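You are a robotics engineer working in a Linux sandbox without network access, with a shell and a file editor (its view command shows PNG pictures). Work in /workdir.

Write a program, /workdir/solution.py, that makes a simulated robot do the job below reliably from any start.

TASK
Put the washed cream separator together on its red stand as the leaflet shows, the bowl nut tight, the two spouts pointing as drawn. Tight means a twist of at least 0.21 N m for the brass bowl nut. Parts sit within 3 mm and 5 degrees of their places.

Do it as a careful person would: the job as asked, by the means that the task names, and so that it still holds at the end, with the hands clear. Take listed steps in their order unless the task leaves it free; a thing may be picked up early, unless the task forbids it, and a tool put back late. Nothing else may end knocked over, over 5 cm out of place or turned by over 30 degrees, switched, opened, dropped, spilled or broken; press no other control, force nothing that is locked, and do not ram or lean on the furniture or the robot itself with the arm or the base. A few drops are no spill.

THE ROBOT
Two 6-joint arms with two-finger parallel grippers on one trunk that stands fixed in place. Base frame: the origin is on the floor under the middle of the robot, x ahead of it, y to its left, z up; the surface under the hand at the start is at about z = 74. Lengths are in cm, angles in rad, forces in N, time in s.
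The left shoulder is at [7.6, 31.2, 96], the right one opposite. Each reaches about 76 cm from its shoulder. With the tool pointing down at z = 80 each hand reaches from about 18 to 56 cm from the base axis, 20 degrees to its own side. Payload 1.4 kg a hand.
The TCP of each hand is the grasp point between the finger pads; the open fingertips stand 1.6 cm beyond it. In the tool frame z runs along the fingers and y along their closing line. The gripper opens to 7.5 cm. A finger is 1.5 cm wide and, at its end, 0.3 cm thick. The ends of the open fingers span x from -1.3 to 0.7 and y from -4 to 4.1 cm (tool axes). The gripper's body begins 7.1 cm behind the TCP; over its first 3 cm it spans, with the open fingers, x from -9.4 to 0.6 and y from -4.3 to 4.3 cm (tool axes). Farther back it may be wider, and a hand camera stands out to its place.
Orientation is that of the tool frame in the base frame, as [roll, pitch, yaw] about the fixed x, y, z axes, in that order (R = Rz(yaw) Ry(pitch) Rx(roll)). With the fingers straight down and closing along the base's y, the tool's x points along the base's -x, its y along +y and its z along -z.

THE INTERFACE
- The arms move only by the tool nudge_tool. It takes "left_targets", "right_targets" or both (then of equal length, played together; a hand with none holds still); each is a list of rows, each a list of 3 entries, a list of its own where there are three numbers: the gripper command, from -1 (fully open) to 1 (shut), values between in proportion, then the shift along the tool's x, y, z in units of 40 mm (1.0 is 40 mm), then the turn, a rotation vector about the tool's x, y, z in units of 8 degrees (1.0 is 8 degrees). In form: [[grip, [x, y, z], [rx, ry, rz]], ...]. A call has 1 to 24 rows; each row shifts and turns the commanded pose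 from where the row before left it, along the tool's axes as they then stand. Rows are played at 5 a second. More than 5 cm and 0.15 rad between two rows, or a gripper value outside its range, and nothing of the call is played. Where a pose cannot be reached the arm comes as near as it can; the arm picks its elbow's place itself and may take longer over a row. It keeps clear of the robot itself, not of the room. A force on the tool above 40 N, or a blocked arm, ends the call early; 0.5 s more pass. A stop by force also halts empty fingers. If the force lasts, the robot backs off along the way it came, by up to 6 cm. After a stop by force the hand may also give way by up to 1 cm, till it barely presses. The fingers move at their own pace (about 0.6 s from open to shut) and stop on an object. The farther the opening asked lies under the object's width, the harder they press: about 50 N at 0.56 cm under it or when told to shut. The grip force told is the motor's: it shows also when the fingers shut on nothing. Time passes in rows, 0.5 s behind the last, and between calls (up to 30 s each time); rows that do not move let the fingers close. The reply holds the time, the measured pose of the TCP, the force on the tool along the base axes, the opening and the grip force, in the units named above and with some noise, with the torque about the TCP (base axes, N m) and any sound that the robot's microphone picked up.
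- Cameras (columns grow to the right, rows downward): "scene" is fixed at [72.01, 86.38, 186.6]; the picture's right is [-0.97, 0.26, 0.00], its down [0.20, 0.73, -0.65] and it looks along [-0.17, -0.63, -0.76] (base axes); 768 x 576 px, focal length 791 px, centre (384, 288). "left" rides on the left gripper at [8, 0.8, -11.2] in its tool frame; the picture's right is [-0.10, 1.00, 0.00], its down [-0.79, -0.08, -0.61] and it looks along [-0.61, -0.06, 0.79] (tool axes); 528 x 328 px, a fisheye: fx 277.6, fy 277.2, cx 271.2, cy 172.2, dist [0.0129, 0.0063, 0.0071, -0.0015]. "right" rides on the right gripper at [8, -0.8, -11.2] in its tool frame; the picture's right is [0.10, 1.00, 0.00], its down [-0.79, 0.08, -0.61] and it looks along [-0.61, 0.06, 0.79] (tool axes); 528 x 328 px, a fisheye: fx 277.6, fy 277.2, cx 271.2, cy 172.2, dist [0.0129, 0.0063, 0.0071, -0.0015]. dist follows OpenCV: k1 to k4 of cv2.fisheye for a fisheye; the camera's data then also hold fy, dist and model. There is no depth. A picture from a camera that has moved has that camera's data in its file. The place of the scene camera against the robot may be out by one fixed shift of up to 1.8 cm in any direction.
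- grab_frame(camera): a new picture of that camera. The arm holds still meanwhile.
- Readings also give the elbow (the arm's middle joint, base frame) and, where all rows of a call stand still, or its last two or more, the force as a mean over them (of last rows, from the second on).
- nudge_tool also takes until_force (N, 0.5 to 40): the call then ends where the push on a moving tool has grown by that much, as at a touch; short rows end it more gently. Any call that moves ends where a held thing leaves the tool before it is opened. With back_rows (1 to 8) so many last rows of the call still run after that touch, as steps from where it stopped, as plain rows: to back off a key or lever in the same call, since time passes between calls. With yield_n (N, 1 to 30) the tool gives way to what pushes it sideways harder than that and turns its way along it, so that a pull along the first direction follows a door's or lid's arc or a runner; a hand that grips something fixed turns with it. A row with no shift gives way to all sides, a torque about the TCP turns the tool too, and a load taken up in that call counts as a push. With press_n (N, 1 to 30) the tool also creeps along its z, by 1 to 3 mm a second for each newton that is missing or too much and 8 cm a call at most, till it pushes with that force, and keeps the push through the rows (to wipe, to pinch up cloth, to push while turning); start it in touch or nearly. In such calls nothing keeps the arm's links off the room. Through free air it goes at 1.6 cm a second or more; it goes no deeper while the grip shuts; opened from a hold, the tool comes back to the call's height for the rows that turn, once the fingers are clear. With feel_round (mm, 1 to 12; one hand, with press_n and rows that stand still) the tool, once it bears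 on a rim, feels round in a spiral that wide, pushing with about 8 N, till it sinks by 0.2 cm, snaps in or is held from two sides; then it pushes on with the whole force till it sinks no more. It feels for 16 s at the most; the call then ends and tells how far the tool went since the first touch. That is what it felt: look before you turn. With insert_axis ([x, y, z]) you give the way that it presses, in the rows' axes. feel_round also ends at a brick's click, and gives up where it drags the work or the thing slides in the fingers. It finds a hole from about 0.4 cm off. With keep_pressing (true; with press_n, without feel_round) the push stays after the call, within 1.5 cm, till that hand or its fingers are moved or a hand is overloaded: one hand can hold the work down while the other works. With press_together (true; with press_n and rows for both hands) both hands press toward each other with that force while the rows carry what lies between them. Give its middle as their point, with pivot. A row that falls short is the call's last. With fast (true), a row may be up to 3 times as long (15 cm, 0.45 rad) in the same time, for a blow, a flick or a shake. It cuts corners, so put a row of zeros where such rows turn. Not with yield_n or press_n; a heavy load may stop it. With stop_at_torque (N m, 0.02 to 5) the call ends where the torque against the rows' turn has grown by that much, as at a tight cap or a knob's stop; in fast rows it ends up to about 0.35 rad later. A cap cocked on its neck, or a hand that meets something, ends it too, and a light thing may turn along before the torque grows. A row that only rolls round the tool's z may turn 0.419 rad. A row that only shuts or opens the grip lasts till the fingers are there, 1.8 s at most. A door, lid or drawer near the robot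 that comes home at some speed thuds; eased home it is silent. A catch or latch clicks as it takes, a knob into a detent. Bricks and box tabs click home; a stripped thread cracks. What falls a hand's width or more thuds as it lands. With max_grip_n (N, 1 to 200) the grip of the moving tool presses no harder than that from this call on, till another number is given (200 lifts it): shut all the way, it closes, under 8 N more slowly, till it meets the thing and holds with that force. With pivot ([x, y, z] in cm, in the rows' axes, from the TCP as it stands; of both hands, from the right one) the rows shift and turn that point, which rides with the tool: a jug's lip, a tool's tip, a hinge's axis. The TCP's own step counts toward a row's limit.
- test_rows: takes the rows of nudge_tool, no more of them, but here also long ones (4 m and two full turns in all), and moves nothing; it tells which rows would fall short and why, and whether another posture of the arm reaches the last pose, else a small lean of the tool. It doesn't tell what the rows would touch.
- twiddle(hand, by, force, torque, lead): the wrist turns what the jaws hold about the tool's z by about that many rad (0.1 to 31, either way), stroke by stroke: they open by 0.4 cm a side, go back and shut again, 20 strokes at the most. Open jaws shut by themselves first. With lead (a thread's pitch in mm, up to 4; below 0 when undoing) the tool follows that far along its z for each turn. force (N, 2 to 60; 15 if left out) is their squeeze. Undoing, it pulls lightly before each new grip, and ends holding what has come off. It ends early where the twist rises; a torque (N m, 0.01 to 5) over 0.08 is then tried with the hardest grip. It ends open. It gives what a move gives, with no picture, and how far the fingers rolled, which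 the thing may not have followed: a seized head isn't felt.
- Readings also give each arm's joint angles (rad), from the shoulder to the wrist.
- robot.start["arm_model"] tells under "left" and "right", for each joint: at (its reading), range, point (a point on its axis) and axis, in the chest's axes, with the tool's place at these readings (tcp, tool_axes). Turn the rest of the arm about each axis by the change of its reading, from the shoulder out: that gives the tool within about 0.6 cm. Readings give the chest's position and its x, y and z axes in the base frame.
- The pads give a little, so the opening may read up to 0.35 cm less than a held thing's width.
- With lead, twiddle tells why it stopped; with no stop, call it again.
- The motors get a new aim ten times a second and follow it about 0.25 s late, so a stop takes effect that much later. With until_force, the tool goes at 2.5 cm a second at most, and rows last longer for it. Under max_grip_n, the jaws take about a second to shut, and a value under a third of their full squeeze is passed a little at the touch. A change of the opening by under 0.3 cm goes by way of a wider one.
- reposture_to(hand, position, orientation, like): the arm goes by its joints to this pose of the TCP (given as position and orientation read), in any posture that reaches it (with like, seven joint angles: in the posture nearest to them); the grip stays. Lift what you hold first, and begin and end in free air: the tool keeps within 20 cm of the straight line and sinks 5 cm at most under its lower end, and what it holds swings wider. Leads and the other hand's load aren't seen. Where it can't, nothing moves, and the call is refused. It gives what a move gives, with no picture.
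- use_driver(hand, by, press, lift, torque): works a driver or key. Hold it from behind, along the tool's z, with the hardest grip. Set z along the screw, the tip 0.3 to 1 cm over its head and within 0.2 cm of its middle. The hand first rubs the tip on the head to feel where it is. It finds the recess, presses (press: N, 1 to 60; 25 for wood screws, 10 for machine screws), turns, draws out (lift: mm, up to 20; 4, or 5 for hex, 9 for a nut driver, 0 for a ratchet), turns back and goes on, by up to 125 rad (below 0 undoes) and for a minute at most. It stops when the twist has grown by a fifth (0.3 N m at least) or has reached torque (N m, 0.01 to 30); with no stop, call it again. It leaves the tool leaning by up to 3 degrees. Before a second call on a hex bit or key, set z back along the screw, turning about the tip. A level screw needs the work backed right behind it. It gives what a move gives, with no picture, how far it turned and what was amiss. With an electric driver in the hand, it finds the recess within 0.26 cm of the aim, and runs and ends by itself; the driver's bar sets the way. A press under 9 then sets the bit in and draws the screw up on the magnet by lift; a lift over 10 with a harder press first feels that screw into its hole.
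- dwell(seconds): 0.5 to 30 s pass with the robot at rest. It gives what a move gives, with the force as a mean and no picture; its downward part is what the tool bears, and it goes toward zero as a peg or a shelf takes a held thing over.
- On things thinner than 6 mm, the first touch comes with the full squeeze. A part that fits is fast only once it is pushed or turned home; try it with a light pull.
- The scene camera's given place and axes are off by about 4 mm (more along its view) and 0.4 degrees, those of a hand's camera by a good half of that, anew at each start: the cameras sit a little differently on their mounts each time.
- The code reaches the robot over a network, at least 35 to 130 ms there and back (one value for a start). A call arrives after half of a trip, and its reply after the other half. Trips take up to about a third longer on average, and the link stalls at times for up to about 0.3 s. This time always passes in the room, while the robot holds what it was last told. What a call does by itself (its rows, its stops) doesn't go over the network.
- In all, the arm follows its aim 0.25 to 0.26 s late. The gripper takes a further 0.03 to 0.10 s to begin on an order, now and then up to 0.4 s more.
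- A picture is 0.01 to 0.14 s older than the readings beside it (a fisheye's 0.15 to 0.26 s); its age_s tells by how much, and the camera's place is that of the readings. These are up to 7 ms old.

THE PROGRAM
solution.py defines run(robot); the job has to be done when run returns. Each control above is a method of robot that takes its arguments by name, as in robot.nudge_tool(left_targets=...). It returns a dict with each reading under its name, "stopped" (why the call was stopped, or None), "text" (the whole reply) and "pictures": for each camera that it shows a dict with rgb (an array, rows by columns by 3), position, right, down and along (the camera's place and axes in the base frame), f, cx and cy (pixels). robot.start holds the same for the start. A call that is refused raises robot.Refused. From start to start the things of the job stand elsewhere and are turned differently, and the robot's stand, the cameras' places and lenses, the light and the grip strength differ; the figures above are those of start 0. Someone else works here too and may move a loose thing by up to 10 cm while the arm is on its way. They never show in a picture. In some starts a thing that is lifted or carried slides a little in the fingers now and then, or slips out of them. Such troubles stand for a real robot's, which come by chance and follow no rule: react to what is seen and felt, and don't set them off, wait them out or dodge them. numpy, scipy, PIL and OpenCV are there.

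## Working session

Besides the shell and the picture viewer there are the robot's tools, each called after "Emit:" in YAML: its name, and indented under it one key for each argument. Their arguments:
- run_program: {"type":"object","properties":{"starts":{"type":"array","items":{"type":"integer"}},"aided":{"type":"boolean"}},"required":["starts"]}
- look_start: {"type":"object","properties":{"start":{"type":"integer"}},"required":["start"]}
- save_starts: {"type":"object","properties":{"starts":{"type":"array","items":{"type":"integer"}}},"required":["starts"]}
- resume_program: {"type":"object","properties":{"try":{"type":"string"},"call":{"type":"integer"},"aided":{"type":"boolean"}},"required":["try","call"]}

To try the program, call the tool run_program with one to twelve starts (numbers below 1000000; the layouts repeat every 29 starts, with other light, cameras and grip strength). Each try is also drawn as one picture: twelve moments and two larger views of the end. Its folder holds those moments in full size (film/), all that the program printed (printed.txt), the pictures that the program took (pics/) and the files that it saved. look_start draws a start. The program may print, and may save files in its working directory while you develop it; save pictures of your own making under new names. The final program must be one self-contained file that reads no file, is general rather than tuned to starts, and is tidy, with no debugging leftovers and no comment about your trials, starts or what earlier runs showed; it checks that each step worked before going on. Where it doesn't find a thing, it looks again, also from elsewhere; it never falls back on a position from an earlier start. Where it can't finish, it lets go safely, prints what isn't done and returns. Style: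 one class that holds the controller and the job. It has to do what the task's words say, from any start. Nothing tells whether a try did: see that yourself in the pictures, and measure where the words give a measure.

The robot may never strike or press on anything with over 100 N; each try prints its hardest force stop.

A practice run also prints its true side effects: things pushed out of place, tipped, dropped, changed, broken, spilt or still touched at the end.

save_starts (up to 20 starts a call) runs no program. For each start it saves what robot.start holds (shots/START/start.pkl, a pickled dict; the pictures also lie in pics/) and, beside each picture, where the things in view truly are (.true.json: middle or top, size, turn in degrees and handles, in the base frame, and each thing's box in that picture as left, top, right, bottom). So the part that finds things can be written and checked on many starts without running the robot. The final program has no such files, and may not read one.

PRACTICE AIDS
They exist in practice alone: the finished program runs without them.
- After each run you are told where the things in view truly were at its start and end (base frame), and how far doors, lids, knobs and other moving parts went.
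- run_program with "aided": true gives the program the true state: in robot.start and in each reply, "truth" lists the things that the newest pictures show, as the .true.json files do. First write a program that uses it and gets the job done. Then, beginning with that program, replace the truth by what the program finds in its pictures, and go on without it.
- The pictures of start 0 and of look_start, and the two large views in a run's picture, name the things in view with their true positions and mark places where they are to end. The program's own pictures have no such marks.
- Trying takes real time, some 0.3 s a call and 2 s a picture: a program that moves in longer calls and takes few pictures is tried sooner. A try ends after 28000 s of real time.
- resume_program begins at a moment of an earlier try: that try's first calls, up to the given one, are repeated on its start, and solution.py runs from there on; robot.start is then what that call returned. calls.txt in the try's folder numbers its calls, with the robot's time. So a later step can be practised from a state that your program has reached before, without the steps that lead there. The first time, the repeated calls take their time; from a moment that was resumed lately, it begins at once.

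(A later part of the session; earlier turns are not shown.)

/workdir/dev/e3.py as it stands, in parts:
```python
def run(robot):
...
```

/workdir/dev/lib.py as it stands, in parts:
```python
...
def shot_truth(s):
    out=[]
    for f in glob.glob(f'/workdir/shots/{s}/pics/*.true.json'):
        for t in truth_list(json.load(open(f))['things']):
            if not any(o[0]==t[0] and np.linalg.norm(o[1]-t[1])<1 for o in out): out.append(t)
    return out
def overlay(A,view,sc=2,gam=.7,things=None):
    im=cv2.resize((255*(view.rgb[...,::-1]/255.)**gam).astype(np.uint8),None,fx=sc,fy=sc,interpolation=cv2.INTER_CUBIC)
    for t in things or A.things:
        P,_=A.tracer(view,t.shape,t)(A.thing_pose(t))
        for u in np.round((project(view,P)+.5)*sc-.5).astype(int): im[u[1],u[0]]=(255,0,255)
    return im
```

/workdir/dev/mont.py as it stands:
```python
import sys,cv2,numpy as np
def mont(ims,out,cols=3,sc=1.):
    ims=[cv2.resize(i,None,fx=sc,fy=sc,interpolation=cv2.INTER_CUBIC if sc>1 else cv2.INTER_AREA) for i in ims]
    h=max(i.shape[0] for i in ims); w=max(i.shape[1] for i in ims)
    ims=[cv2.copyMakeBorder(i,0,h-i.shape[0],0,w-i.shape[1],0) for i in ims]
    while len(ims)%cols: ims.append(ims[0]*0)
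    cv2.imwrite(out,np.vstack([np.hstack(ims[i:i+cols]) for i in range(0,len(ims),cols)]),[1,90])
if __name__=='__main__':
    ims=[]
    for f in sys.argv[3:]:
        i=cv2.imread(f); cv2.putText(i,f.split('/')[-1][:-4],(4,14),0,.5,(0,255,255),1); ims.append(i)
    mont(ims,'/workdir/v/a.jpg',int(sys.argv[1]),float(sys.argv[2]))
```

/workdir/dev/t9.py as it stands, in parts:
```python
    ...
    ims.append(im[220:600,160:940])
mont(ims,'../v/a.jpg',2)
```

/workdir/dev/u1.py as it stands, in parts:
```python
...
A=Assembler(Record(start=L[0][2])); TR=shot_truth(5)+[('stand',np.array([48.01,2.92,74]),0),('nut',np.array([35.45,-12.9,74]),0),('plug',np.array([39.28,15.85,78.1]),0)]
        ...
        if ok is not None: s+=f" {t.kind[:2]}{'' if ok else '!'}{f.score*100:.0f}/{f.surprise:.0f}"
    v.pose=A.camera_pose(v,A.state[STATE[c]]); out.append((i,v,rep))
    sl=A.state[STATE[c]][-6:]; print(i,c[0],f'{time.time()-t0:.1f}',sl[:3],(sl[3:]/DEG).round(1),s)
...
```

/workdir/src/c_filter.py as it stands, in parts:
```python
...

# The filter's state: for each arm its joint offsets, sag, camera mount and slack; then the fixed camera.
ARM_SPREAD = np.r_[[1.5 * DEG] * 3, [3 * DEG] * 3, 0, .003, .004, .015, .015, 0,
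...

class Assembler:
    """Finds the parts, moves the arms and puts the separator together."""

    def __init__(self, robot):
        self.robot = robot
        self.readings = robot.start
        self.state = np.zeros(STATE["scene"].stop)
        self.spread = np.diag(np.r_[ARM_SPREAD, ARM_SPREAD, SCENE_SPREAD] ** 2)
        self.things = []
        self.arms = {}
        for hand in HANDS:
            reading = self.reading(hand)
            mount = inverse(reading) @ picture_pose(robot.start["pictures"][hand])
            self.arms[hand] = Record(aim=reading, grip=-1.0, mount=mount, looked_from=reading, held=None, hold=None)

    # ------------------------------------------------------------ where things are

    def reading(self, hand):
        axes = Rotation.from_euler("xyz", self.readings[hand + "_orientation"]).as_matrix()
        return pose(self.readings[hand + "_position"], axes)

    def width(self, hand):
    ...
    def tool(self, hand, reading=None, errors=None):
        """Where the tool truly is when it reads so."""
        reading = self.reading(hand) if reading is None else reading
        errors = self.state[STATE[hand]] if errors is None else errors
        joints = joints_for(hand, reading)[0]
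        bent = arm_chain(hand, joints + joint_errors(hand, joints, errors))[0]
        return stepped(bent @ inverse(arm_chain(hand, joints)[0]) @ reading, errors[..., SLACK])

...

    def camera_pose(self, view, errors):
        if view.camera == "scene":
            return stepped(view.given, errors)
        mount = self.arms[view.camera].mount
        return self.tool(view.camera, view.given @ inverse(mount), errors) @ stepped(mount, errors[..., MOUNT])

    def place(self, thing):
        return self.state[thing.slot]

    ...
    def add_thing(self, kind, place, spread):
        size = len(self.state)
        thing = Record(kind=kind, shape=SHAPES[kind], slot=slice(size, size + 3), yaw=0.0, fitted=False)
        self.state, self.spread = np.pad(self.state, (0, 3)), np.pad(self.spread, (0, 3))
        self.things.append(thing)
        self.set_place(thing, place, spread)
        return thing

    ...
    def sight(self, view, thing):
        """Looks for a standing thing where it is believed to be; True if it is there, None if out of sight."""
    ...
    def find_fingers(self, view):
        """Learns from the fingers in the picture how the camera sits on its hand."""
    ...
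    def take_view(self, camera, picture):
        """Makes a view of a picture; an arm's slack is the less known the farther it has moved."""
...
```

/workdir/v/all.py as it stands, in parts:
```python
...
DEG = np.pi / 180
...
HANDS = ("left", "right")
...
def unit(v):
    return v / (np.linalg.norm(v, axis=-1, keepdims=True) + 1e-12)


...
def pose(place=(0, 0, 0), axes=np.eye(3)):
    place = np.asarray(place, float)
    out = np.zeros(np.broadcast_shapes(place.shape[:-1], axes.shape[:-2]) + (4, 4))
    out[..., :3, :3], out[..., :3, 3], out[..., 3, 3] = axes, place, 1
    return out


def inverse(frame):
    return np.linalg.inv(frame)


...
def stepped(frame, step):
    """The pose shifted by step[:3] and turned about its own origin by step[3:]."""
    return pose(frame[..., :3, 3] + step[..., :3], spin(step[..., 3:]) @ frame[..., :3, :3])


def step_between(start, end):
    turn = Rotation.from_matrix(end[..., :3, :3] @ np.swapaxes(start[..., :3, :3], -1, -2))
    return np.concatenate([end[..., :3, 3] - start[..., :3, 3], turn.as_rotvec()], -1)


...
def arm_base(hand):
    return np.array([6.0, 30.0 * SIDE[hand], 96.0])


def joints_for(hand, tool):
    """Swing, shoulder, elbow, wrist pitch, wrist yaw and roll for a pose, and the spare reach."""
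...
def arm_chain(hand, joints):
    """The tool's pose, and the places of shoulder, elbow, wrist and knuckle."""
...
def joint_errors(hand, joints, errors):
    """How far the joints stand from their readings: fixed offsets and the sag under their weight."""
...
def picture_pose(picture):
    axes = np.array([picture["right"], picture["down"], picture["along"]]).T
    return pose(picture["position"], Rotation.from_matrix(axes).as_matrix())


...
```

```bash
cd /workdir/dev; cat > u3.py <<'EOF'
from lib import *
from scipy.optimize import least_squares
O=pickle.load(open('u2.pkl','rb'))
def model(hand,reads,mount,x,o):
    q=joints_for(hand,reads)[0]; e=np.zeros(12); e[:6]=x[:6]; e[7:11]=x[6:10]
    b,pl=arm_chain(hand,q+joint_errors(hand,q,e)); T=b@inverse(arm_chain(hand,q)[0])@reads
    T[:,:3,3]+=x[22]*unit(pl[:,1]-pl[:,0])+x[23]*unit(pl[:,2]-pl[:,1])+x[24]*unit(pl[:,3]-pl[:,2])
    T=T@stepped(np.eye(4),x[25:31])
    B=pose(arm_base(hand)); T=stepped(B,x[16:22])@inverse(B)@T
    return T@stepped(mount,x[10:16])
for hand in HANDS:
  V=[o for o in O if o.hand==hand and not(o.run[2]=='5' and 42<o.i<77)]; mount=V[0].mount; reads=np.array([o.given@inverse(mount) for o in V]); T=np.array([o.pose for o in V])
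  for name,on in (('joints',[]),('+flex',[6,7,8,9]),('+flex+shift',[6,7,8,9,16,17,18]),('+flex+base6',[6,7,8,9,16,17,18,19,20]),('+flex+len',[6,7,8,9,22,23,24]),('+flex+tool',[6,7,8,9,*range(25,31)]),('all',range(31))):
    pr=np.r_[[.05]*6,[.005,.005,.02,.02],[.03]*3,[.005]*3,[1]*3,[.02]*3,[.5]*3,[1]*3,[.03]*3]; x0=np.zeros(31); x0[10:13]=[-.02,.18,.19] if hand=='left' else [.03,-.05,.14]
    m=np.zeros(31,bool); m[:6]=m[10:16]=True; m[list(on)]=True; sg=np.r_[[.08]*3,[.12*DEG]*3]
    def full(y): x=x0.copy(); x[m]+=y; return x
    res=lambda y:step_between(model(hand,reads,mount,full(y),0),T)
    r=least_squares(lambda y:np.r_[(res(y)/sg).ravel(),y/pr[m]],np.zeros(m.sum()),x_scale=pr[m],loss='soft_l1'); e=res(r.x); x=full(r.x)
    print(hand,name,len(V),'cost %.0f'%r.cost,e[:,:3].std(0),e[:,3:].std(0)/DEG,'\n   q',x[:6]/DEG,'fl',x[6:10]/DEG,'base',x[16:19],x[19:22]/DEG,'len',x[22:25],'tool',x[25:28],x[28:]/DEG)
  d=step_between(reads,T@inverse(stepped(mount,x0[10:16])))
  print(np.c_[reads[:,:3,3],d[:,:3],d[:,3:]/DEG][::3].round(1))
EOF
python u3.py
```

```text
left joints 30 cost 380 [0.25 0.41 0.41] [0.5  0.22 0.16] 
   q [-1.45 -4.16  5.32 -6.71  2.21 -0.23] fl [0. 0. 0. 0.] base [0. 0. 0.] [0. 0. 0.] len [0. 0. 0.] tool [0. 0. 0.] [0. 0. 0.]
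left +flex 30 cost 332 [0.29 0.41 0.28] [0.34 0.21 0.17] 
   q [-1.26 -5.64  6.08 -6.68  2.03 -0.55] fl [ 0.22 -0.25  0.74 -0.08] base [0. 0. 0.] [0. 0. 0.] len [0. 0. 0.] tool [0. 0. 0.] [0. 0. 0.]
left +flex+shift 30 cost 75 [0.07 0.12 0.09] [0.15 0.11 0.15] 
   q [-0.35 -1.74  0.51 -4.87  1.94  2.83] fl [ 0.12 -0.08  0.73 -0.14] base [-2.08 -0.36 -0.16] [0. 0. 0.] len [0. 0. 0.] tool [0. 0. 0.] [0. 0. 0.]
left +flex+base6 30 cost 65 [0.06 0.12 0.1 ] [0.12 0.1  0.14] 
   q [-0.38 -1.2   0.45 -4.9   1.75  2.76] fl [ 0.11 -0.05  0.7  -0.28] base [-2.07 -0.32 -0.15] [-0.03 -0.56  0.  ] len [0. 0. 0.] tool [0. 0. 0.] [0. 0. 0.]
left +flex+len 30 cost 279 [0.19 0.4  0.17] [0.35 0.19 0.17] 
   q [-1.33 -3.73  4.25 -5.95  2.06 -0.34] fl [ 0.16 -0.35  0.83 -0.06] base [0. 0. 0.] [0. 0. 0.] len [-0.14 -0.8   0.14] tool [0. 0. 0.] [0. 0. 0.]
left +flex+tool 30 cost 319 [0.28 0.42 0.31] [0.3  0.21 0.17] 
   q [-1.19 -5.8   5.73 -6.33  2.01  1.44] fl [ 0.21 -0.2   0.79 -0.09] base [0. 0. 0.] [0. 0. 0.] len [0. 0. 0.] tool [ 0.15 -0.52  0.26] [-0.38  0.18  0.6 ]
left all 30 cost 60 [0.07 0.12 0.09] [0.11 0.09 0.14] 
   q [-0.33 -1.2   0.54 -5.16  1.74  2.07] fl [ 0.11  0.01  0.69 -0.38] base [-2.06 -0.33  0.11] [-0.03 -0.56 -0.05] len [-0.07  0.02  0.06] tool [-0.04  0.1   0.13] [-0.16  0.08  0.62]
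[[38.5  7.2 94.9 -0.1 -1.1 -0.1 -1.1 -5.5 -2.9]
 [45.  28.3 88.  -0.   0.1  0.3  2.3 -5.3 -2.6]
 [29.7 10.1 85.8 -0.1 -1.  -0.9 -2.9 -5.3 -3.2]
 [47.9  3.2 87.8 -0.8 -0.7  1.8  0.5 -6.  -0.4]
 [48.1  3.  94.8 -0.6 -0.8  1.5  0.4 -6.  -0.9]
 [60.   6.1 84.4 -0.4 -0.6  1.2  1.1 -5.4 -1.5]
 [38.9 24.  83.1  0.1 -0.1  0.4  1.5 -5.9 -2.5]
 [30.8 24.2 83.5 -0.2 -0.1  1.3  1.8 -6.  -1.1]
 [37.9 13.  92.1 -0.1 -0.9 -0.  -0.5 -5.8 -3.1]
 [37.9 13.2 91.9  0.1 -1.   0.1 -0.9 -5.8 -2.9]]
right joints 19 cost 75 [0.11 0.08 0.08] [0.2  0.25 0.18] 
   q [ 0.8  -0.24  0.28 -0.43 -2.24 -0.24] fl [0. 0. 0. 0.] base [0. 0. 0.] [0. 0. 0.] len [0. 0. 0.] tool [0. 0. 0.] [0. 0. 0.]
right +flex 19 cost 61 [0.11 0.08 0.07] [0.18 0.15 0.17] 
   q [ 0.85 -0.81  0.24 -0.69 -2.35 -0.27] fl [0.05 0.02 0.47 1.04] base [0. 0. 0.] [0. 0. 0.] len [0. 0. 0.] tool [0. 0. 0.] [0. 0. 0.]
right +flex+shift 19 cost 49 [0.07 0.07 0.07] [0.17 0.15 0.17] 
   q [ 0.7  -1.09  0.61 -0.76 -2.52 -1.12] fl [0.06 0.04 0.43 0.92] base [ 0.03  0.34 -0.01] [0. 0. 0.] len [0. 0. 0.] tool [0. 0. 0.] [0. 0. 0.]
right +flex+base6 19 cost 37 [0.07 0.07 0.08] [0.09 0.11 0.17] 
   q [ 0.74 -0.52  0.56 -0.72 -2.62 -1.11] fl [0.07 0.03 0.47 0.41] base [ 0.03  0.32 -0.04] [ 0.31 -0.54  0.  ] len [0. 0. 0.] tool [0. 0. 0.] [0. 0. 0.]
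right +flex+len 19 cost 59 [0.11 0.08 0.07] [0.18 0.15 0.17] 
   q [ 0.87 -0.81  0.12 -0.6  -2.33 -0.33] fl [0.04 0.11 0.46 1.07] base [0. 0. 0.] [0. 0. 0.] len [0.11 0.02 0.1 ] tool [0. 0. 0.] [0. 0. 0.]
right +flex+tool 19 cost 56 [0.12 0.08 0.07] [0.18 0.14 0.17] 
   q [ 0.68 -0.82  0.3  -1.1  -1.22 -0.93] fl [0.05 0.02 0.42 1.05] base [0. 0. 0.] [0. 0. 0.] len [0. 0. 0.] tool [ 0.21 -0.09  0.  ] [ 1.42  0.64 -0.31]
right all 19 cost 34 [0.06 0.07 0.07] [0.1  0.1  0.17] 
   q [ 0.64 -0.48  0.38 -1.02 -1.42 -0.95] fl [0.05 0.07 0.47 0.55] base [ 0.02  0.31 -0.15] [ 0.31 -0.54  0.1 ] len [ 0.14 -0.05 -0.1 ] tool [ 0.26 -0.34  0.17] [ 1.31  0.56 -0.26]
[[ 30.3 -10.   85.7   0.3   0.1  -0.   -1.2  -2.1   2.9]
 [ 45.5 -26.5  82.4  -0.    0.1   0.3  -2.4  -0.4   1.8]
 [ 40.8  -3.6  91.6   0.2   0.2   0.   -2.   -2.3   2. ]
 [ 32.8  -6.   82.2   0.3  -0.    0.1  -2.2  -2.4   1.4]
 [ 35.  -33.1  83.2  -0.2  -0.1   0.1  -2.6  -0.4   1.3]
 [ 62.1 -13.7  83.1   0.    0.4   0.1  -2.8  -0.5   0.2]
 [ 48.1   3.2  88.3   0.1   0.    0.3  -2.5  -1.9   0.3]]
```

```bash
cd /workdir/src; python - <<'EOF'
s=open('c_filter.py').read()
old=s[s.index("# The filter's state"):s.index("class Assembler")]
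new='''# The filter's state: for each arm its joint offsets and sag, the errors of its root and of its
# camera's mount, and a slack that changes from place to place; then the fixed camera's error.
ARM_SPREAD = np.r_[[1.2 * DEG] * 3, [3 * DEG] * 3, 0, .003, .003, .012, .012, 0, [2.0] * 3, [.5 * DEG] * 3,
                   [.25] * 3, [.3 * DEG] * 3, [.08] * 3, [.13 * DEG] * 3]
ROOT, MOUNT, SLACK = slice(12, 18), slice(18, 24), slice(24, 30)
STATE = {"left": slice(0, 30), "right": slice(30, 60), "scene": slice(60, 66)}
SCENE_SPREAD = np.r_[[1.0] * 3, [.45 * DEG] * 3]


'''
s=s.replace(old,new)
old=s[s.index("        joints = joints_for(hand, reading)[0]\n"):s.index("    def camera_pose")]
new='''        joints, root = joints_for(hand, reading)[0], pose(arm_base(hand))
        bent = arm_chain(hand, joints + joint_errors(hand, joints, errors))[0]
        bent = stepped(root, errors[..., ROOT]) @ inverse(root) @ bent @ inverse(arm_chain(hand, joints)[0]) @ reading
        return stepped(bent, errors[..., SLACK])

    def joints(self, hand, tool):
        """The joint readings that truly bring the tool to this pose, and the spare reach."""
        errors, root = self.state[STATE[hand]], pose(arm_base(hand))
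        joints, spare = joints_for(hand, root @ inverse(stepped(root, errors[ROOT])) @ stepped(tool, -errors[SLACK]))
        return joints - joint_errors(hand, joints, errors), spare

'''
s=s.replace(old,new)
open('c_filter.py','w').write(s)
EOF
cd ../dev; cat > u4.py <<'EOF'
from lib import *
for s in range(0,40):
  d=pickle.load(open(f'../shots/{s}/start.pkl','rb')); A=Assembler(Record(start=d))
  for k,p,a in shot_truth(s): A.add_thing(k,p,[.04,.04,.03])
  line=''
  for h in HANDS:
    v=A.take_view(h,d['pictures'][h]); A.find_fingers(v)
    e=A.state[STATE[h]]; sl=np.zeros((3,len(A.state))); sl[:,STATE[h]]=step_between(A.tool(h),A.tool(h,None,e+1e-4*np.eye(30)))[:,:3].T/1e-4
    S=sl@A.spread@sl.T+np.eye(3)*.8**2; A.spread=A.spread-A.spread@sl.T@np.linalg.inv(S)@sl@A.spread
    P0=A.spread.copy()
    for it in range(2):
      A.spread=P0.copy(); n=m=0
      for t in sorted(A.things,key=lambda t:(-t.shape.radius,np.linalg.norm(A.place(t)-v.pose[:3,3]))):
        if np.linalg.norm(A.place(t)-v.pose[:3,3])>65: continue
        ok=A.sight(v,t); n+=bool(ok); m+=ok is False
    d_=step_between(A.reading(h),A.tool(h))
    if n>=3 and m<=1: line+=f' {h[0]} {n}/{m} {A.reading(h)[:3,3].round(0)} {d_[:3].round(1)} {(d_[3:]/DEG).round(1)}'
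    else: line+=f' {h[0]} {n}/{m}'
  print(s,line)
EOF
python u4.py
```

```text
0  l 3/0 [25. 48. 99.] [-0.3  0.3 -0.1] [-1.8 -2.  -2.2] r 8/0 [ 26.  -9. 102.] [ 0.1 -0.3  0. ] [-1.1  0.8  1.5]
1  l 11/0 [35. 24. 99.] [ 0.1  0.3 -0. ] [-0.   1.1 -0.4] r 4/0 [ 29. -41.  99.] [ 0.1 -0.1  0.2] [-0.4  0.8  4.2]
2  l 6/0 [29. 42. 99.] [-0.3 -0.7  0.1] [-0.2  4.3  0.4] r 11/0 [ 32. -24.  99.] [-0.1 -0.1  0. ] [-0.1  1.3 -4. ]
3  l 10/0 [34. 30. 99.] [-0.2 -0.1  0.2] [-2.6  0.9 -2.2] r 3/0 [ 30. -40.  99.] [0.3 0.7 0.1] [ 2.7  2.3 -4.2]
4  l 12/0 [30. 15. 99.] [-0.1 -0.2 -0.1] [-0.9 -1.4  5. ] r 4/0 [ 27. -44.  99.] [0.1 0.4 0.4] [ 1.1 -2.1 -2.1]
5  l 12/0 [ 28.  19. 103.] [-0.1 -0.6 -0.1] [-0.5 -5.8 -3.1] r 11/0 [26. -8. 99.] [ 0.2  0.1 -0.2] [-1.9 -2.5  2. ]
6  l 4/0 [21. 51. 99.] [ 0.8 -1.1 -0.6] [-5.6 -1.1  1. ] r 2/0
7  l 6/0 [28. 43. 99.] [-0.4 -0.1 -0.4] [-1.1  0.9 -0.7] r 10/0 [ 29. -16.  99.] [-0.  -0.5 -0.1] [-1.6  2.4  2.5]
8  l 5/0 [ 21.  51. 102.] [-0.   0.1 -0.3] [-1.  -0.9  0.4] r 2/0
9  l 8/0 [26.  8. 99.] [ 0.6  1.1 -0.1] [ 3.6  1.5 -3.5] r 3/0 [ 25. -47.  99.] [-0.2 -0.4 -0.2] [-0.1 -2.6 -0.5]
10  l 9/0 [33. 22. 99.] [0.  0.5 0.1] [ 2.6  1.9 -0.6] r 3/0 [ 30. -39.  99.] [-0.1 -0.2 -0. ] [-0.1 -1.4  0.7]
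11  l 10/0 [33. 22. 99.] [-0.1  0.2  0.1] [-0.7  2.2  2.6] r 4/0 [ 29. -42.  99.] [-0.4 -0.1  0.6] [-0.9  3.7  2. ]
12  l 3/0 [21. 51. 99.] [-0.3  0.3 -0.2] [ 0.9 -1.9 -2.8] r 8/0 [27. -1. 99.] [ 0.6 -0.6 -0.2] [-3.1  1.1  4.7]
13  l 2/0 r 2/0
14  l 8/1 [26.  8. 99.] [ 0.1  0.2 -0.1] [0.5 0.6 2.9] r 11/0 [ 30. -14. 102.] [ 0.3 -0.9 -0.2] [-4.   2.3  3. ]
15  l 10/0 [31. 24. 99.] [-0.   0.4  0. ] [0.9 2.4 0.7] r 11/0 [ 27.  -4. 100.] [ 0.6 -1.5 -0.1] [-4.   3.3  0.4]
16  l 10/0 [33. 21. 99.] [-0.1  0.2 -0.1] [-0.2  0.5  1.4] r 10/0 [27. -6. 99.] [-0.   0.3  0.1] [-0.9 -1.2 -3. ]
17  l 10/0 [31. 24. 99.] [ 0.2 -0.   0.1] [-0.2 -1.6 -1.3] r 10/0 [26. -7. 99.] [-0.6  1.5 -0. ] [ 3.1 -2.6 -2.1]
18  l 6/0 [27. -1. 99.] [ 0.2  0.6 -0.2] [-0.7  0.  -1.5] r 8/0 [ 26. -37. 103.] [0.3 0.3 0.3] [2.  1.6 0.1]
19  l 10/0 [33. 21. 99.] [-0.2  0.4 -0.1] [0.3 2.4 2.2] r 11/0 [27. -4. 99.] [-0.1  0.3 -0.3] [-1.7 -2.3  1.7]
20  l 10/0 [33. 22. 99.] [-0.   0.4  0.1] [-3.2  6.  -0.1] r 8/0 [27. -3. 99.] [-0.1  0.  -0.2] [-0.5 -0.1 -2.4]
21  l 11/0 [32. 23. 99.] [-0.  -0.5  0.1] [-1.5 -4.4  6.2] r 3/0 [ 30. -40.  99.] [-0.2  0.2  0.1] [-0.6  0.3 -4.9]
22  l 10/0 [26.  7. 99.] [ 0.2  1.  -0.3] [ 2.2  2.1 -0.3] r 12/0 [ 30. -15.  99.] [-0.1  0.5 -0.1] [ 0.1 -2.2 -1.2]
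23  l 13/1 [32. 23. 99.] [ 0.1  0.3 -0.1] [2.1 1.5 3.6] r 11/0 [26. -9. 99.] [-0.  0. -0.] [-0.3  0.7 -0.7]
24  l 11/0 [ 31.  25. 103.] [0.1 0.4 0. ] [ 1.3 -2.7 -2. ] r 11/0 [27. -4. 99.] [0.3 0.  0.2] [-1.3  0.2  0.8]
25  l 11/0 [33. 21. 99.] [-0.2 -0.   0.1] [-2.5  1.1  1.3] r 3/0 [ 28. -44.  99.] [-0.3  0.3 -0. ] [-0.1  0.7 -4.1]
26  l 4/2 r 11/0 [ 27. -36.  99.] [0.  0.1 0.1] [ 0.7  1.  -3.3]
27  l 10/0 [33. 22. 99.] [-0.1  0.2  0. ] [0.3 0.8 3.1] r 3/0 [ 30. -40.  99.] [-0.  -0.1 -0.1] [ 2.6 -0.8  0.1]
28  l 4/0 [23. 49. 99.] [-0.2  0.  -0.1] [-0.4 -0.8 -1.5] r 3/0 [ 28. -42.  99.] [-0.9  0.6  0.4] [0.  0.6 3.5]
29  l 6/0 [29. 16. 99.] [-0.1 -0.   0. ] [-2.   0.4 -2.5] r 10/0 [ 30. -14.  99.] [ 0.  -0.2 -0. ] [-0.8  0.9  1. ]
30  l 11/0 [33. 22. 99.] [ 0.1  0.3 -0.1] [ 0.3  1.  -0.3] r 12/0 [ 27.  -5. 102.] [ 0.1 -0.1 -0.1] [-1.6 -0.5  4.3]
31  l 6/0 [29. 42. 99.] [-0.2 -0.8 -0.3] [-0.5  4.3  0.5] r 11/0 [ 33. -22.  99.] [-0.1 -0.   0.1] [-0.4  1.3 -4. ]
32  l 10/0 [ 28.  19. 103.] [-0.   0.2  0.1] [-2.1  2.6 -2.9] r 9/0 [27. -6. 99.] [ 0.1 -0.6 -0.1] [-1.2  3.7 -3.7]
33  l 11/0 [28. 18. 99.] [-0.1 -0.2  0. ] [-0.7 -1.3  5. ] r 12/1 [ 32. -11.  99.] [-0.3  0.3 -0.1] [ 2.   0.3 -1.6]
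34  l 14/0 [30. 15. 99.] [-0.3 -0.9 -0.2] [-0.7 -5.9 -3.2] r 10/0 [ 32. -11.  99.] [ 0.2  0.  -0.1] [-2.3 -2.   1.8]
35  l 4/0 [21. 51. 99.] [ 0.9 -1.  -0.7] [-5.7 -0.7  0.6] r 2/0
36  l 6/0 [28. 43. 99.] [-0.4 -0.2 -0.4] [-0.9  0.3 -0.4] r 10/0 [ 32. -23.  99.] [-0.  -0.2  0.1] [-0.9  2.6  2.1]
37  l 8/0 [30. 26. 99.] [-0.   0.1 -0.1] [-0.4  0.   0. ] r 2/0
38  l 8/0 [ 26.   8. 102.] [ 0.5  1.  -0.1] [ 3.4  1.8 -3.5] r 3/0 [ 25. -46.  99.] [-0.1 -0.3 -0.1] [-0.3 -2.8 -0.4]
39  l 8/0 [28. 28. 99.] [-0.1  0.6  0. ] [ 1.8  2.  -1. ] r 3/0 [ 30. -40.  99.] [-0.2  0.   0.4] [-0.6 -1.4  0.6]
```

```bash
cd /workdir/src; python - <<'EOF'
s=open('c_filter.py').read()
s=s.replace('''held=None, hold=None)
''','''held=None, hold=None)
            # However the joints are off, the fingertips lie close to where they are read.
            nudged = self.tool(hand, errors=1e-4 * np.eye(len(ARM_SPREAD)))
            slopes = np.zeros((3, len(self.state)))
            slopes[:, STATE[hand]] = step_between(reading, nudged)[:, :3].T / 1e-4
            doubt = slopes @ self.spread @ slopes.T + 0.7 ** 2 * np.eye(3)
            self.spread -= self.spread @ slopes.T @ np.linalg.solve(doubt, slopes @ self.spread)
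''')
open('c_filter.py','w').write(s)
EOF
cd ../dev; python u1.py | cut -c1-150 | awk 'NR<16 || NR%4==0 || NR>58'
```

```text
left 0.7599353791324729 [-0.05  0.21  0.18 -0.    0.    0.  ]
right 0.8085682553355542 [ 0.03 -0.05  0.14 -0.   -0.    0.  ]
0 s 1.3 [0.45 0.77 0.95] [-0.2 -0.4  0.1]  st52/5 si65/1 si67/1 si64/1 si58/1 br58/0 si54/0 pl62/2 si59/0 wh56/0 ri54/0 ho44/1 ho42/2 nu60/1 ba42/1 ch
3 l 1.0 [-0.   -0.01 -0.  ] [-0. -0.  0.]  st38/3 wh73/3 ho43/5 nu!22/8 ba52/10 ch55/2 fl68/4 ye62/9
5 l 0.9 [-0.01 -0.   -0.01] [ 0.  -0.1  0. ]  st53/2 nu72/4 ho48/4 ba52/2 ch57/1 fl68/4 ye64/2
7 l 0.8 [-0.03 -0.03  0.  ] [ 0.  -0.1 -0. ]  st58/4 ho45/1 ba50/1 ch58/1 fl65/4 ye71/1
9 l 0.8 [ 0.   -0.06  0.02] [-0.  -0.1  0. ]  st57/3 ba46/1 ho43/1 wh65/1 ch61/0 fl64/4
11 l 1.0 [ 0.04 -0.04 -0.03] [-0.  -0.1 -0. ]  st55/2 ho57/1 ho50/5 ba42/1 nu68/1 ch56/1 fl64/3 ye58/1
13 l 0.6 [ 0.   -0.01 -0.01] [-0. -0. -0.]  ba51/0 ch57/0 fl69/1 ye67/1
15 l 0.8 [ 0.01 -0.02  0.02] [ 0.  -0.1 -0. ]  st56/1 nu67/0 ho44/1 ba54/1 ch58/0 fl69/3 ye62/0
17 l 1.0 [0.04 0.03 0.05] [-0. -0.  0.]  st50/3 ho49/0 ho55/1 nu68/1 ba52/1 ch55/0 fl62/2 ye61/2
19 l 0.7 [-0.    0.02 -0.07] [-0.1 -0.  -0.1]  st69/19 ho46/0 ch61/4 ta53/6
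21 l 0.7 [ 0.01  0.06 -0.1 ] [-0.  -0.1  0. ]  st44/4 wh56/4 ho42/3 ch54/3
23 l 0.7 [ 0.01  0.03 -0.05] [-0. -0.  0.]  st!14/2 wh!17/1 ho!11/3 ch!18/1
25 l 0.5 [ 0.    0.01 -0.02] [-0. -0.  0.]  st!17/6 wh!10/8 ho!8/1 ch!15/6
27 l 0.7 [-0.03 -0.03  0.01] [-0.1 -0.  -0.1]  st46/3 pl57/1 ri69/2 wh63/1 ho51/2 nu69/1 ho43/0 ba42/1 ch49/4
35 l 1.0 [-0.03  0.04 -0.07] [-0.1  0.  -0.1]  st51/4 si78/2 br64/1 si50/1 si68/2 si71/0 pl64/3 si73/1 ri58/1 wh43/1 ho48/0 ho39/1 ba40/1
46 l 0.8 [ 0.01 -0.09  0.04] [ 0.1  0.  -0. ]  st61/12 nu74/1 ho51/2 ba53/1 ch59/1 fl69/3 ye66/1
58 l 0.8 [ 0.03 -0.06  0.03] [0.1 0.  0. ]  st55/5 nu64/1 ho46/1 ba54/1 ch57/0 fl68/2 ye65/1
70 l 0.8 [ 0.01 -0.13  0.05] [ 0.1  0.  -0. ]  st60/7 ho49/1 ba53/2 ch58/1 fl69/3 ye65/1
96 r 1.2 [ 0.03 -0.06 -0.  ] [ 0.  0. -0.]  st53/6 nu76/3 ho55/1 ba61/3 ri53/3 fl57/8 si60/1 ch66/1 br44/0 ho43/3 si54/1 ta54/2
104 r 0.6 [ 0.02 -0.03  0.04] [ 0.1 -0.  -0.1]  st52/5 ye66/2 nu81/1 ba72/2
112 r 0.8 [ 0.03  0.07 -0.05] [-0.   0.1  0. ]  st38/3 ch65/3 ta43/1 ho50/3
120 r 1.1 [ 0.03 -0.08 -0.01] [-0.   0.  -0.1]  st51/8 pl50/2 ho45/1 si77/2 ch66/2 wh62/1 si62/1 si55/1
130 l 1.5 [-0.03 -0.05 -0.01] [-0.   0.  -0.2]  st50/2 si54/1 pl56/2 ri69/0 br55/0 si68/1 si66/1 si69/0 nu76/3 si68/0 si66/0 wh54/1 ba51/1 ch57/1 fl69
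136 l 0.5 [ 0.03  0.04 -0.08] [-0.   0.   0.1]  st50/2 pl48/1 si74/3 ri66/1 wh67/2 ho44/1
141 r 0.2 [ 0. -0. -0.] [-0. -0. -0.] 
142 l 1.6 [-0.01 -0.05 -0.01] [-0.   0.  -0.2]  st49/2 si61/1 pl56/2 ri73/0 br54/0 si70/1 si66/1 si67/0 nu78/3 si64/0 si63/0 wh61/1 ba51/1 ho40/0 ch56
143 s 1.4 [0.6  0.8  1.02] [-0.1 -0.5 -0.1]  st54/2 si67/0 si68/1 si67/0 si62/0 br59/0 si55/1 si59/0 pl63/3 wh61/0 ri53/3 ho45/0 ho47/0 nu63/0 ba!25/1
left [-0.28 -0.73 -0.04 -4.76  1.84  2.67  0.    0.08 -0.01  0.47 -0.29  0.  ] [-1.77 -0.73 -0.14] [-0.04 -0.53 -0.06]
right [ 0.7  -0.12  0.47 -0.61 -2.74 -1.15  0.    0.03  0.03  0.1   0.31  0.  ] [ 0.47 -0.21  0.05] [ 0.22 -0.41  0.12]
[[ 0.45  0.47  0.41  0.36  0.43  0.37  0.38  0.45  0.42  0.4   0.52  0.47  0.44  0.56  0.49  0.56  0.53  0.41  0.38]
 [-0.52 -0.47 -0.45 -0.29 -0.3  -0.35 -0.34 -0.35 -0.37 -0.32 -0.38 -0.34 -0.53 -0.47 -0.51 -0.58 -0.42 -0.49 -0.35]
 [ 0.01 -0.02  0.02  0.01  0.02  0.01  0.02  0.01  0.01  0.01 -0.01  0.02  0.07 -0.03 -0.11 -0.02 -0.05  0.03 -0.19]]
```

```bash
cd /workdir/dev; cat >> u1.py <<'EOF'
ims=[]
for i,v,rep in out:
    if i in (21,23,25): A.readings=rep; ims.append(overlay(A,v,1)); print(i,rep['left_position'],rep['left_joint angles'],rep['left_wrist_force'],rep['stopped'],joints_for('left',A.reading('left')))
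mont(ims,'../v/a.jpg',3)
EOF
python u1.py | tail -3
```

```text
21 [54.95, 25.22, 84.86] [0.098, 0.775, 0.0, 1.274, 0.74, 1.573, 0.005] [0.3, -0.7, 0.8] None (array([-0.1 ,  0.78,  1.03,  0.98,  0.  , -0.01]), np.float64(6.679308104951566))
23 [50.88, 25.16, 88.96] [0.108, 1.033, 0.0, 0.641, 1.473, 1.574, 0.003] [9.8, -1.1, 1.5] None (array([-0.11,  1.03,  0.4 ,  1.71,  0.  , -0.  ]), np.float64(1.0237676970890988))
25 [54.82, 25.18, 84.82] [0.061, 0.499, 0.0, 1.902, -0.024, 1.422, -0.148] [-3.6, 0.9, 1.1] None (array([-0.06,  0.5 ,  1.66,  0.22, -0.15,  0.15]), np.float64(16.78930030787606))
```

View /workdir/v/a.jpg

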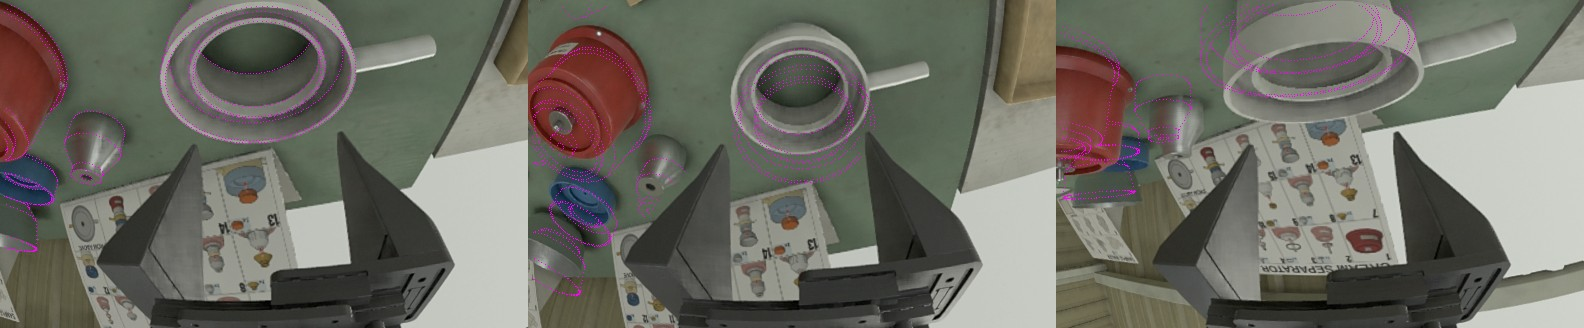

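```bash
cd /workdir/dev; sed -i 's/^    v.pose=A.camera_pose(v,A.state\[STATE\[c\]\]); out.append((i,v,rep))/    v.pose=A.camera_pose(v,A.state[STATE[c]]); out.append((i,v,rep)); ims+=[overlay(A,v,1)] if i in (19,21,23,25) else []; print("   ",A.state[:6]\/DEG,A.state[12:15],np.sqrt(np.diag(A.spread))[:6]\/DEG,(A.place(A.things[-3])-A.things[-3].true))\n    if i>28: break/; s/^out=\[\]/out=[];ims=[]/' u1.py; python - <<'EOF'
s=open('u1.py').read(); s=s[:s.index("ims=[]\nfor i,v,rep")]+"mont(ims,'../v/a.jpg',2)\n"; open('u1.py','w').write(s)
EOF
python u1.py | cut -c1-150 | sed -n '3,32p' | grep '^  '
```

```text
    [ 0.  0. -0. -0.  0.  0.] [0. 0. 0.] [1.17 1.17 1.16 2.59 2.79 2.99] [ 0.55 -0.49 -0.01]
    [-0.69 -0.37 -0.18 -2.94  2.23  1.75] [-1.12 -0.59 -0.09] [0.85 1.06 1.11 1.4  0.68 0.85] [ 0.61 -0.53 -0.04]
    [-0.28 -0.47  0.18 -3.34  1.75  2.23] [-1.34 -0.89 -0.1 ] [0.63 1.04 0.91 0.66 0.46 0.53] [ 0.63 -0.49 -0.05]
    [-0.26 -0.41  0.52 -3.99  1.56  2.13] [-1.38 -0.89  0.26] [0.58 1.02 0.85 0.51 0.37 0.43] [ 0.62 -0.48 -0.04]
    [-0.34 -0.28  0.46 -4.09  1.65  1.99] [-1.41 -0.81  0.27] [0.57 1.01 0.84 0.49 0.34 0.39] [ 0.62 -0.47 -0.04]
    [-0.24 -0.32  0.49 -4.22  1.65  2.27] [-1.5  -0.89  0.14] [0.56 1.   0.83 0.49 0.3  0.35] [ 0.62 -0.48 -0.06]
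    [-0.26 -0.51  0.36 -4.16  1.65  2.26] [-1.5  -0.87  0.05] [0.56 0.95 0.8  0.47 0.29 0.34] [ 0.62 -0.49 -0.06]
    [-0.27 -0.53  0.31 -4.15  1.66  2.26] [-1.48 -0.88  0.05] [0.56 0.95 0.79 0.46 0.28 0.34] [ 0.62 -0.49 -0.06]
    [-0.25 -0.65  0.38 -4.16  1.69  2.28] [-1.46 -0.92  0.05] [0.55 0.94 0.78 0.46 0.28 0.34] [ 0.62 -0.5  -0.06]
    [-0.26 -0.9  -0.43 -4.32  1.78  2.43] [-1.67 -0.81 -0.  ] [0.54 0.8  0.66 0.44 0.26 0.33] [ 0.62 -0.49 -0.06]
    [-0.26 -0.2  -0.56 -4.48  1.9   2.51] [-1.8  -0.72  0.05] [0.53 0.73 0.6  0.44 0.22 0.29] [ 0.61 -0.48 -0.05]
    [-0.26 -0.2  -0.56 -4.48  1.9   2.51] [-1.8  -0.72  0.05] [0.53 0.73 0.6  0.44 0.22 0.29] [ 0.61 -0.48 -0.05]
    [-0.26 -0.2  -0.56 -4.48  1.9   2.51] [-1.8  -0.72  0.05] [0.53 0.73 0.6  0.44 0.22 0.29] [ 0.61 -0.48 -0.05]
    [-0.23 -0.48 -0.46 -4.48  1.84  2.54] [-1.79 -0.77 -0.02] [0.52 0.62 0.57 0.42 0.21 0.29] [ 0.61 -0.49 -0.06]
    [-0.19 -0.42 -0.48 -4.46  1.8   2.55] [-1.86 -0.74 -0.16] [0.52 0.59 0.5  0.41 0.2  0.29] [ 0.6  -0.48 -0.07]
```

View /workdir/v/a.jpg

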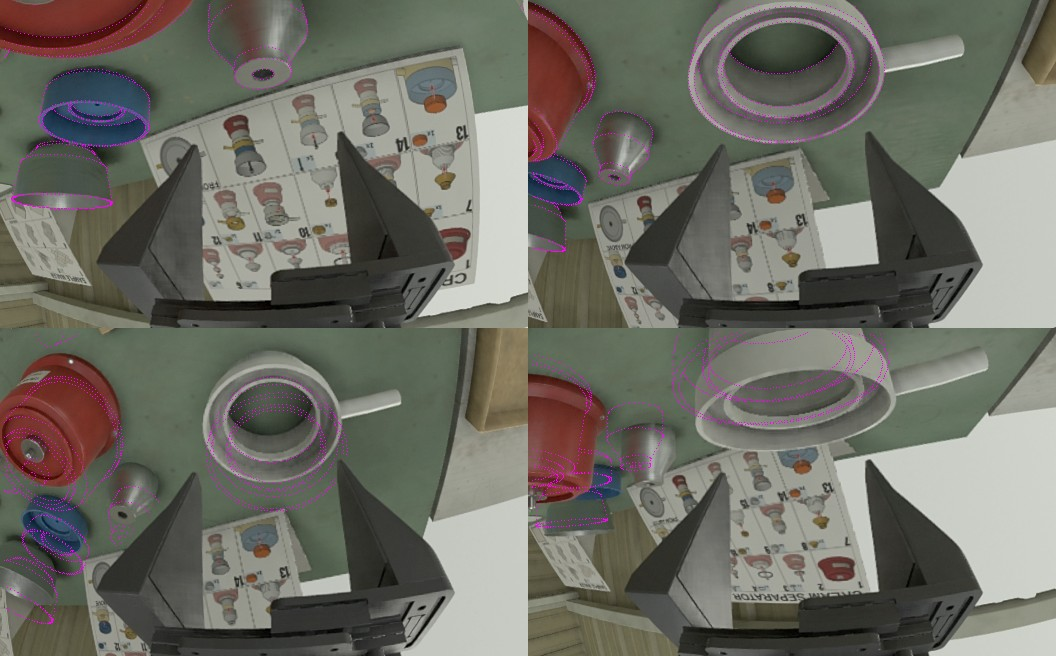

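```bash
cd /workdir/dev; cat > u5.py <<'EOF'
from lib import *
L=pickle.load(open('../runs/005_start5/log.pkl','rb'))
A=Assembler(Record(start=L[0][2]))
for i,(n,k,r) in enumerate(L[:32]):
    if 'left_position' in r: A.readings=r; t=r['time_s']; nr=len(k.get('left_targets',[]))
    if n=='grab_frame':
        c=k['camera']; p=r['pictures'][c]; d=step_between(A.reading(c),picture_pose(p)@inverse(A.arms[c].mount)); print(i,t,nr,p['age_s'],d[:3],d[3:]/DEG,[x['name'][:5]+str(x['box']) for x in r['truth']['things'] if 'white' in x['name']] if isinstance(r['truth'],dict) else [x['name'][:5]+str(x['box']) for x in r['truth'] if 'white' in x['name']])
print(L[22][2]['text']); print(np.round([np.r_[a[1],a[2]] for a in L[22][1]['left_targets']],2))
EOF
python u5.py
```

```text
Traceback (most recent call last):
  File "/workdir/dev/u5.py", line 7, in <module>
    c=k['camera']; p=r['pictures'][c]; d=step_between(A.reading(c),picture_pose(p)@inverse(A.arms[c].mount)); print(i,t,nr,p['age_s'],d[:3],d[3:]/DEG,[x['name'][:5]+str(x['box']) for x in r['truth']['things'] if 'white' in x['name']] if isinstance(r['truth'],dict) else [x['name'][:5]+str(x['box']) for x in r['truth'] if 'white' in x['name']])
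                                                                                                                                                                                                                                                                                                 ~^^^^^^^
KeyError: 'box'
```

```bash
cd /workdir/dev; cat > u5.py <<'EOF'
from lib import *
L=pickle.load(open('../runs/005_start5/log.pkl','rb'))
A=Assembler(Record(start=L[0][2]))
for i,(n,k,r) in enumerate(L[:32]):
    if 'left_position' in r: A.readings=r; t=r['time_s']; nr=len(k.get('left_targets',[]))
    if n=='grab_frame':
        c=k['camera']; p=r['pictures'][c]; d=step_between(A.reading(c),picture_pose(p)@inverse(A.arms[c].mount)); print(i,t,nr,p['age_s'],d[:3],d[3:]/DEG)
print(L[22][2]['text']); print(np.round([np.r_[a[1],a[2]] for a in L[22][1]['left_targets']],2))
EOF
python u5.py
```

```text
3 5.2 10 0.199 [0.03 0.01 0.01] [0.03 0.02 0.06]
5 6.8 5 0.206 [ 0.09 -0.02 -0.01] [0.04 0.05 0.01]
7 8.3 4 0.19 [ 0.06  0.02 -0.  ] [-0.03 -0.01  0.01]
9 10.1 6 0.197 [ 0.04  0.02 -0.03] [-0.02  0.04  0.06]
11 12.6 9 0.201 [0.08 0.01 0.  ] [-0.05 -0.09  0.1 ]
13 14.4 6 0.185 [ 0.07  0.03 -0.01] [-0.05  0.04  0.02]
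15 15.9 4 0.212 [ 0.06  0.   -0.  ] [-0.06 -0.06  0.05]
17 17.7 6 0.205 [ 0.05  0.02 -0.02] [-0.1  -0.09  0.09]
19 20.4 10 0.189 [ 0.04  0.01 -0.04] [0.01 0.02 0.06]
21 23.0 10 0.217 [ 0.    0.02 -0.01] [-0.01 -0.03 -0.03]
23 25.1 7 0.211 [-0.   -0.01 -0.  ] [-0.02 -0.02 -0.1 ]
25 28.0 11 0.191 [ 0.04  0.03 -0.02] [-0.04  0.04 -0.02]
27 30.4 9 0.185 [ 0.03 -0.   -0.02] [ 0.03 -0.04  0.03]
29 32.7 8 0.213 [-0.02  0.   -0.03] [ 0.06 -0.04  0.  ]
31 35.2 9 0.217 [ 0.03  0.01 -0.02] [0.04 0.11 0.02]
time_s: 25.1
left_position: [50.88, 25.16, 88.96]
left_orientation: [3.138, -0.005, 3.037]
left_wrist_force: [9.8, -1.1, 1.5]
left_ft_torque: [0.03, 0.05, 0.01]
left_width: 7.5
left_grip_force: 0.0
left_joint angles: [0.108, 1.033, 0.0, 0.641, 1.473, 1.574, 0.003]
left_elbow: [30.79, 27.2, 109.53]
right_position: [27.2, -45.12, 101.75]
right_orientation: [-3.14, 0.007, 2.526]
right_wrist_force: [-1.0, 1.3, -0.4]
right_ft_torque: [-0.02, -0.02, -0.05]
right_width: 7.51
right_grip_force: 0.0
right_joint angles: [-0.618, 0.126, 0.0, 1.541, 1.468, 1.573, -0.002]
right_elbow: [10.1, -33.31, 122.05]
left joints allow a turn about the tool's z of: [2.094, -2.094]
chest position: [-0.01, 0.0, 95.99]
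chest axes: [[1.0, 0.0, 0.0], [0.0, 1.0, 0.0], [0.0, 0.0, 1.0]]
[[-0.21  0.   -0.59  0.    0.    0.  ]
 [-0.21  0.   -0.59  0.    0.    0.  ]
 [ 0.31 -0.03 -0.11  0.    0.83  0.02]
 [ 0.32 -0.03 -0.08  0.    0.83  0.02]
 [ 0.33 -0.04 -0.04  0.    0.83  0.02]
 [ 0.    0.    0.25  0.    0.    0.  ]
 [ 0.    0.    0.    0.    0.    0.  ]]
```

```bash
cd /workdir/dev; cat > u6.py <<'EOF'
from lib import *
exec(open('u1.py').read().split("out=[];ims=[]")[0])
for c,pic,rep,i in pics:
    if i>26: break
    A.readings=rep; v=A.take_view(c,pic); s=''
    if i in(23,25):
      x0,P0=A.state.copy(),A.spread.copy(); T0=A.tool(c); sl=np.arange(24,30)
      for it in range(3):
        A.spread=P0.copy(); A.spread[sl,sl]+=np.r_[[1.]*3,[2*DEG]*3]**2; s=''
        for t in sorted(A.things,key=lambda t:(t.kind!='white spout',np.linalg.norm(A.place(t)-v.pose[:3,3]))):
          ok=A.sight(v,t); f=A.last_fit
          if ok is not None: s+=f" {t.kind[:2]}{'' if ok else '!'}{f.score*100:.0f}/{f.surprise:.0f}"
      d=step_between(T0,A.tool(c)); print(i,d[:3],d[3:]/DEG,s, 'joint diff',(joints_for(c,A.tool(c))[0]-joints_for(c,T0)[0])/DEG); A.state,A.spread=x0,P0; continue
    for t in sorted(A.things,key=lambda t:(t.kind!='stand',np.linalg.norm(A.place(t)-v.pose[:3,3]))):
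        if c!='scene' and np.linalg.norm(A.place(t)-v.pose[:3,3])>55: continue
        A.sight(v,t)
EOF
python u6.py
```

```text
left 0.7599353791324729 [-0.05  0.21  0.18 -0.    0.    0.  ]
right 0.8085682553355542 [ 0.03 -0.05  0.14 -0.   -0.    0.  ]
23 [ 1.24 -0.12  1.56] [-0.57 -3.78 -0.11]  wh64/0 st50/0 ho42/2 ch55/1 ta50/2 joint diff [ 0.07 -1.04 -1.9  -0.88 -0.09  0.17]
25 [-1.66  0.08 -1.41] [ 0.31  2.17 -0.01]  wh45/0 st42/1 ho37/3 ch57/3 ta45/1 joint diff [-0.14 -0.54  3.21 -0.47  0.17  0.  ]
```

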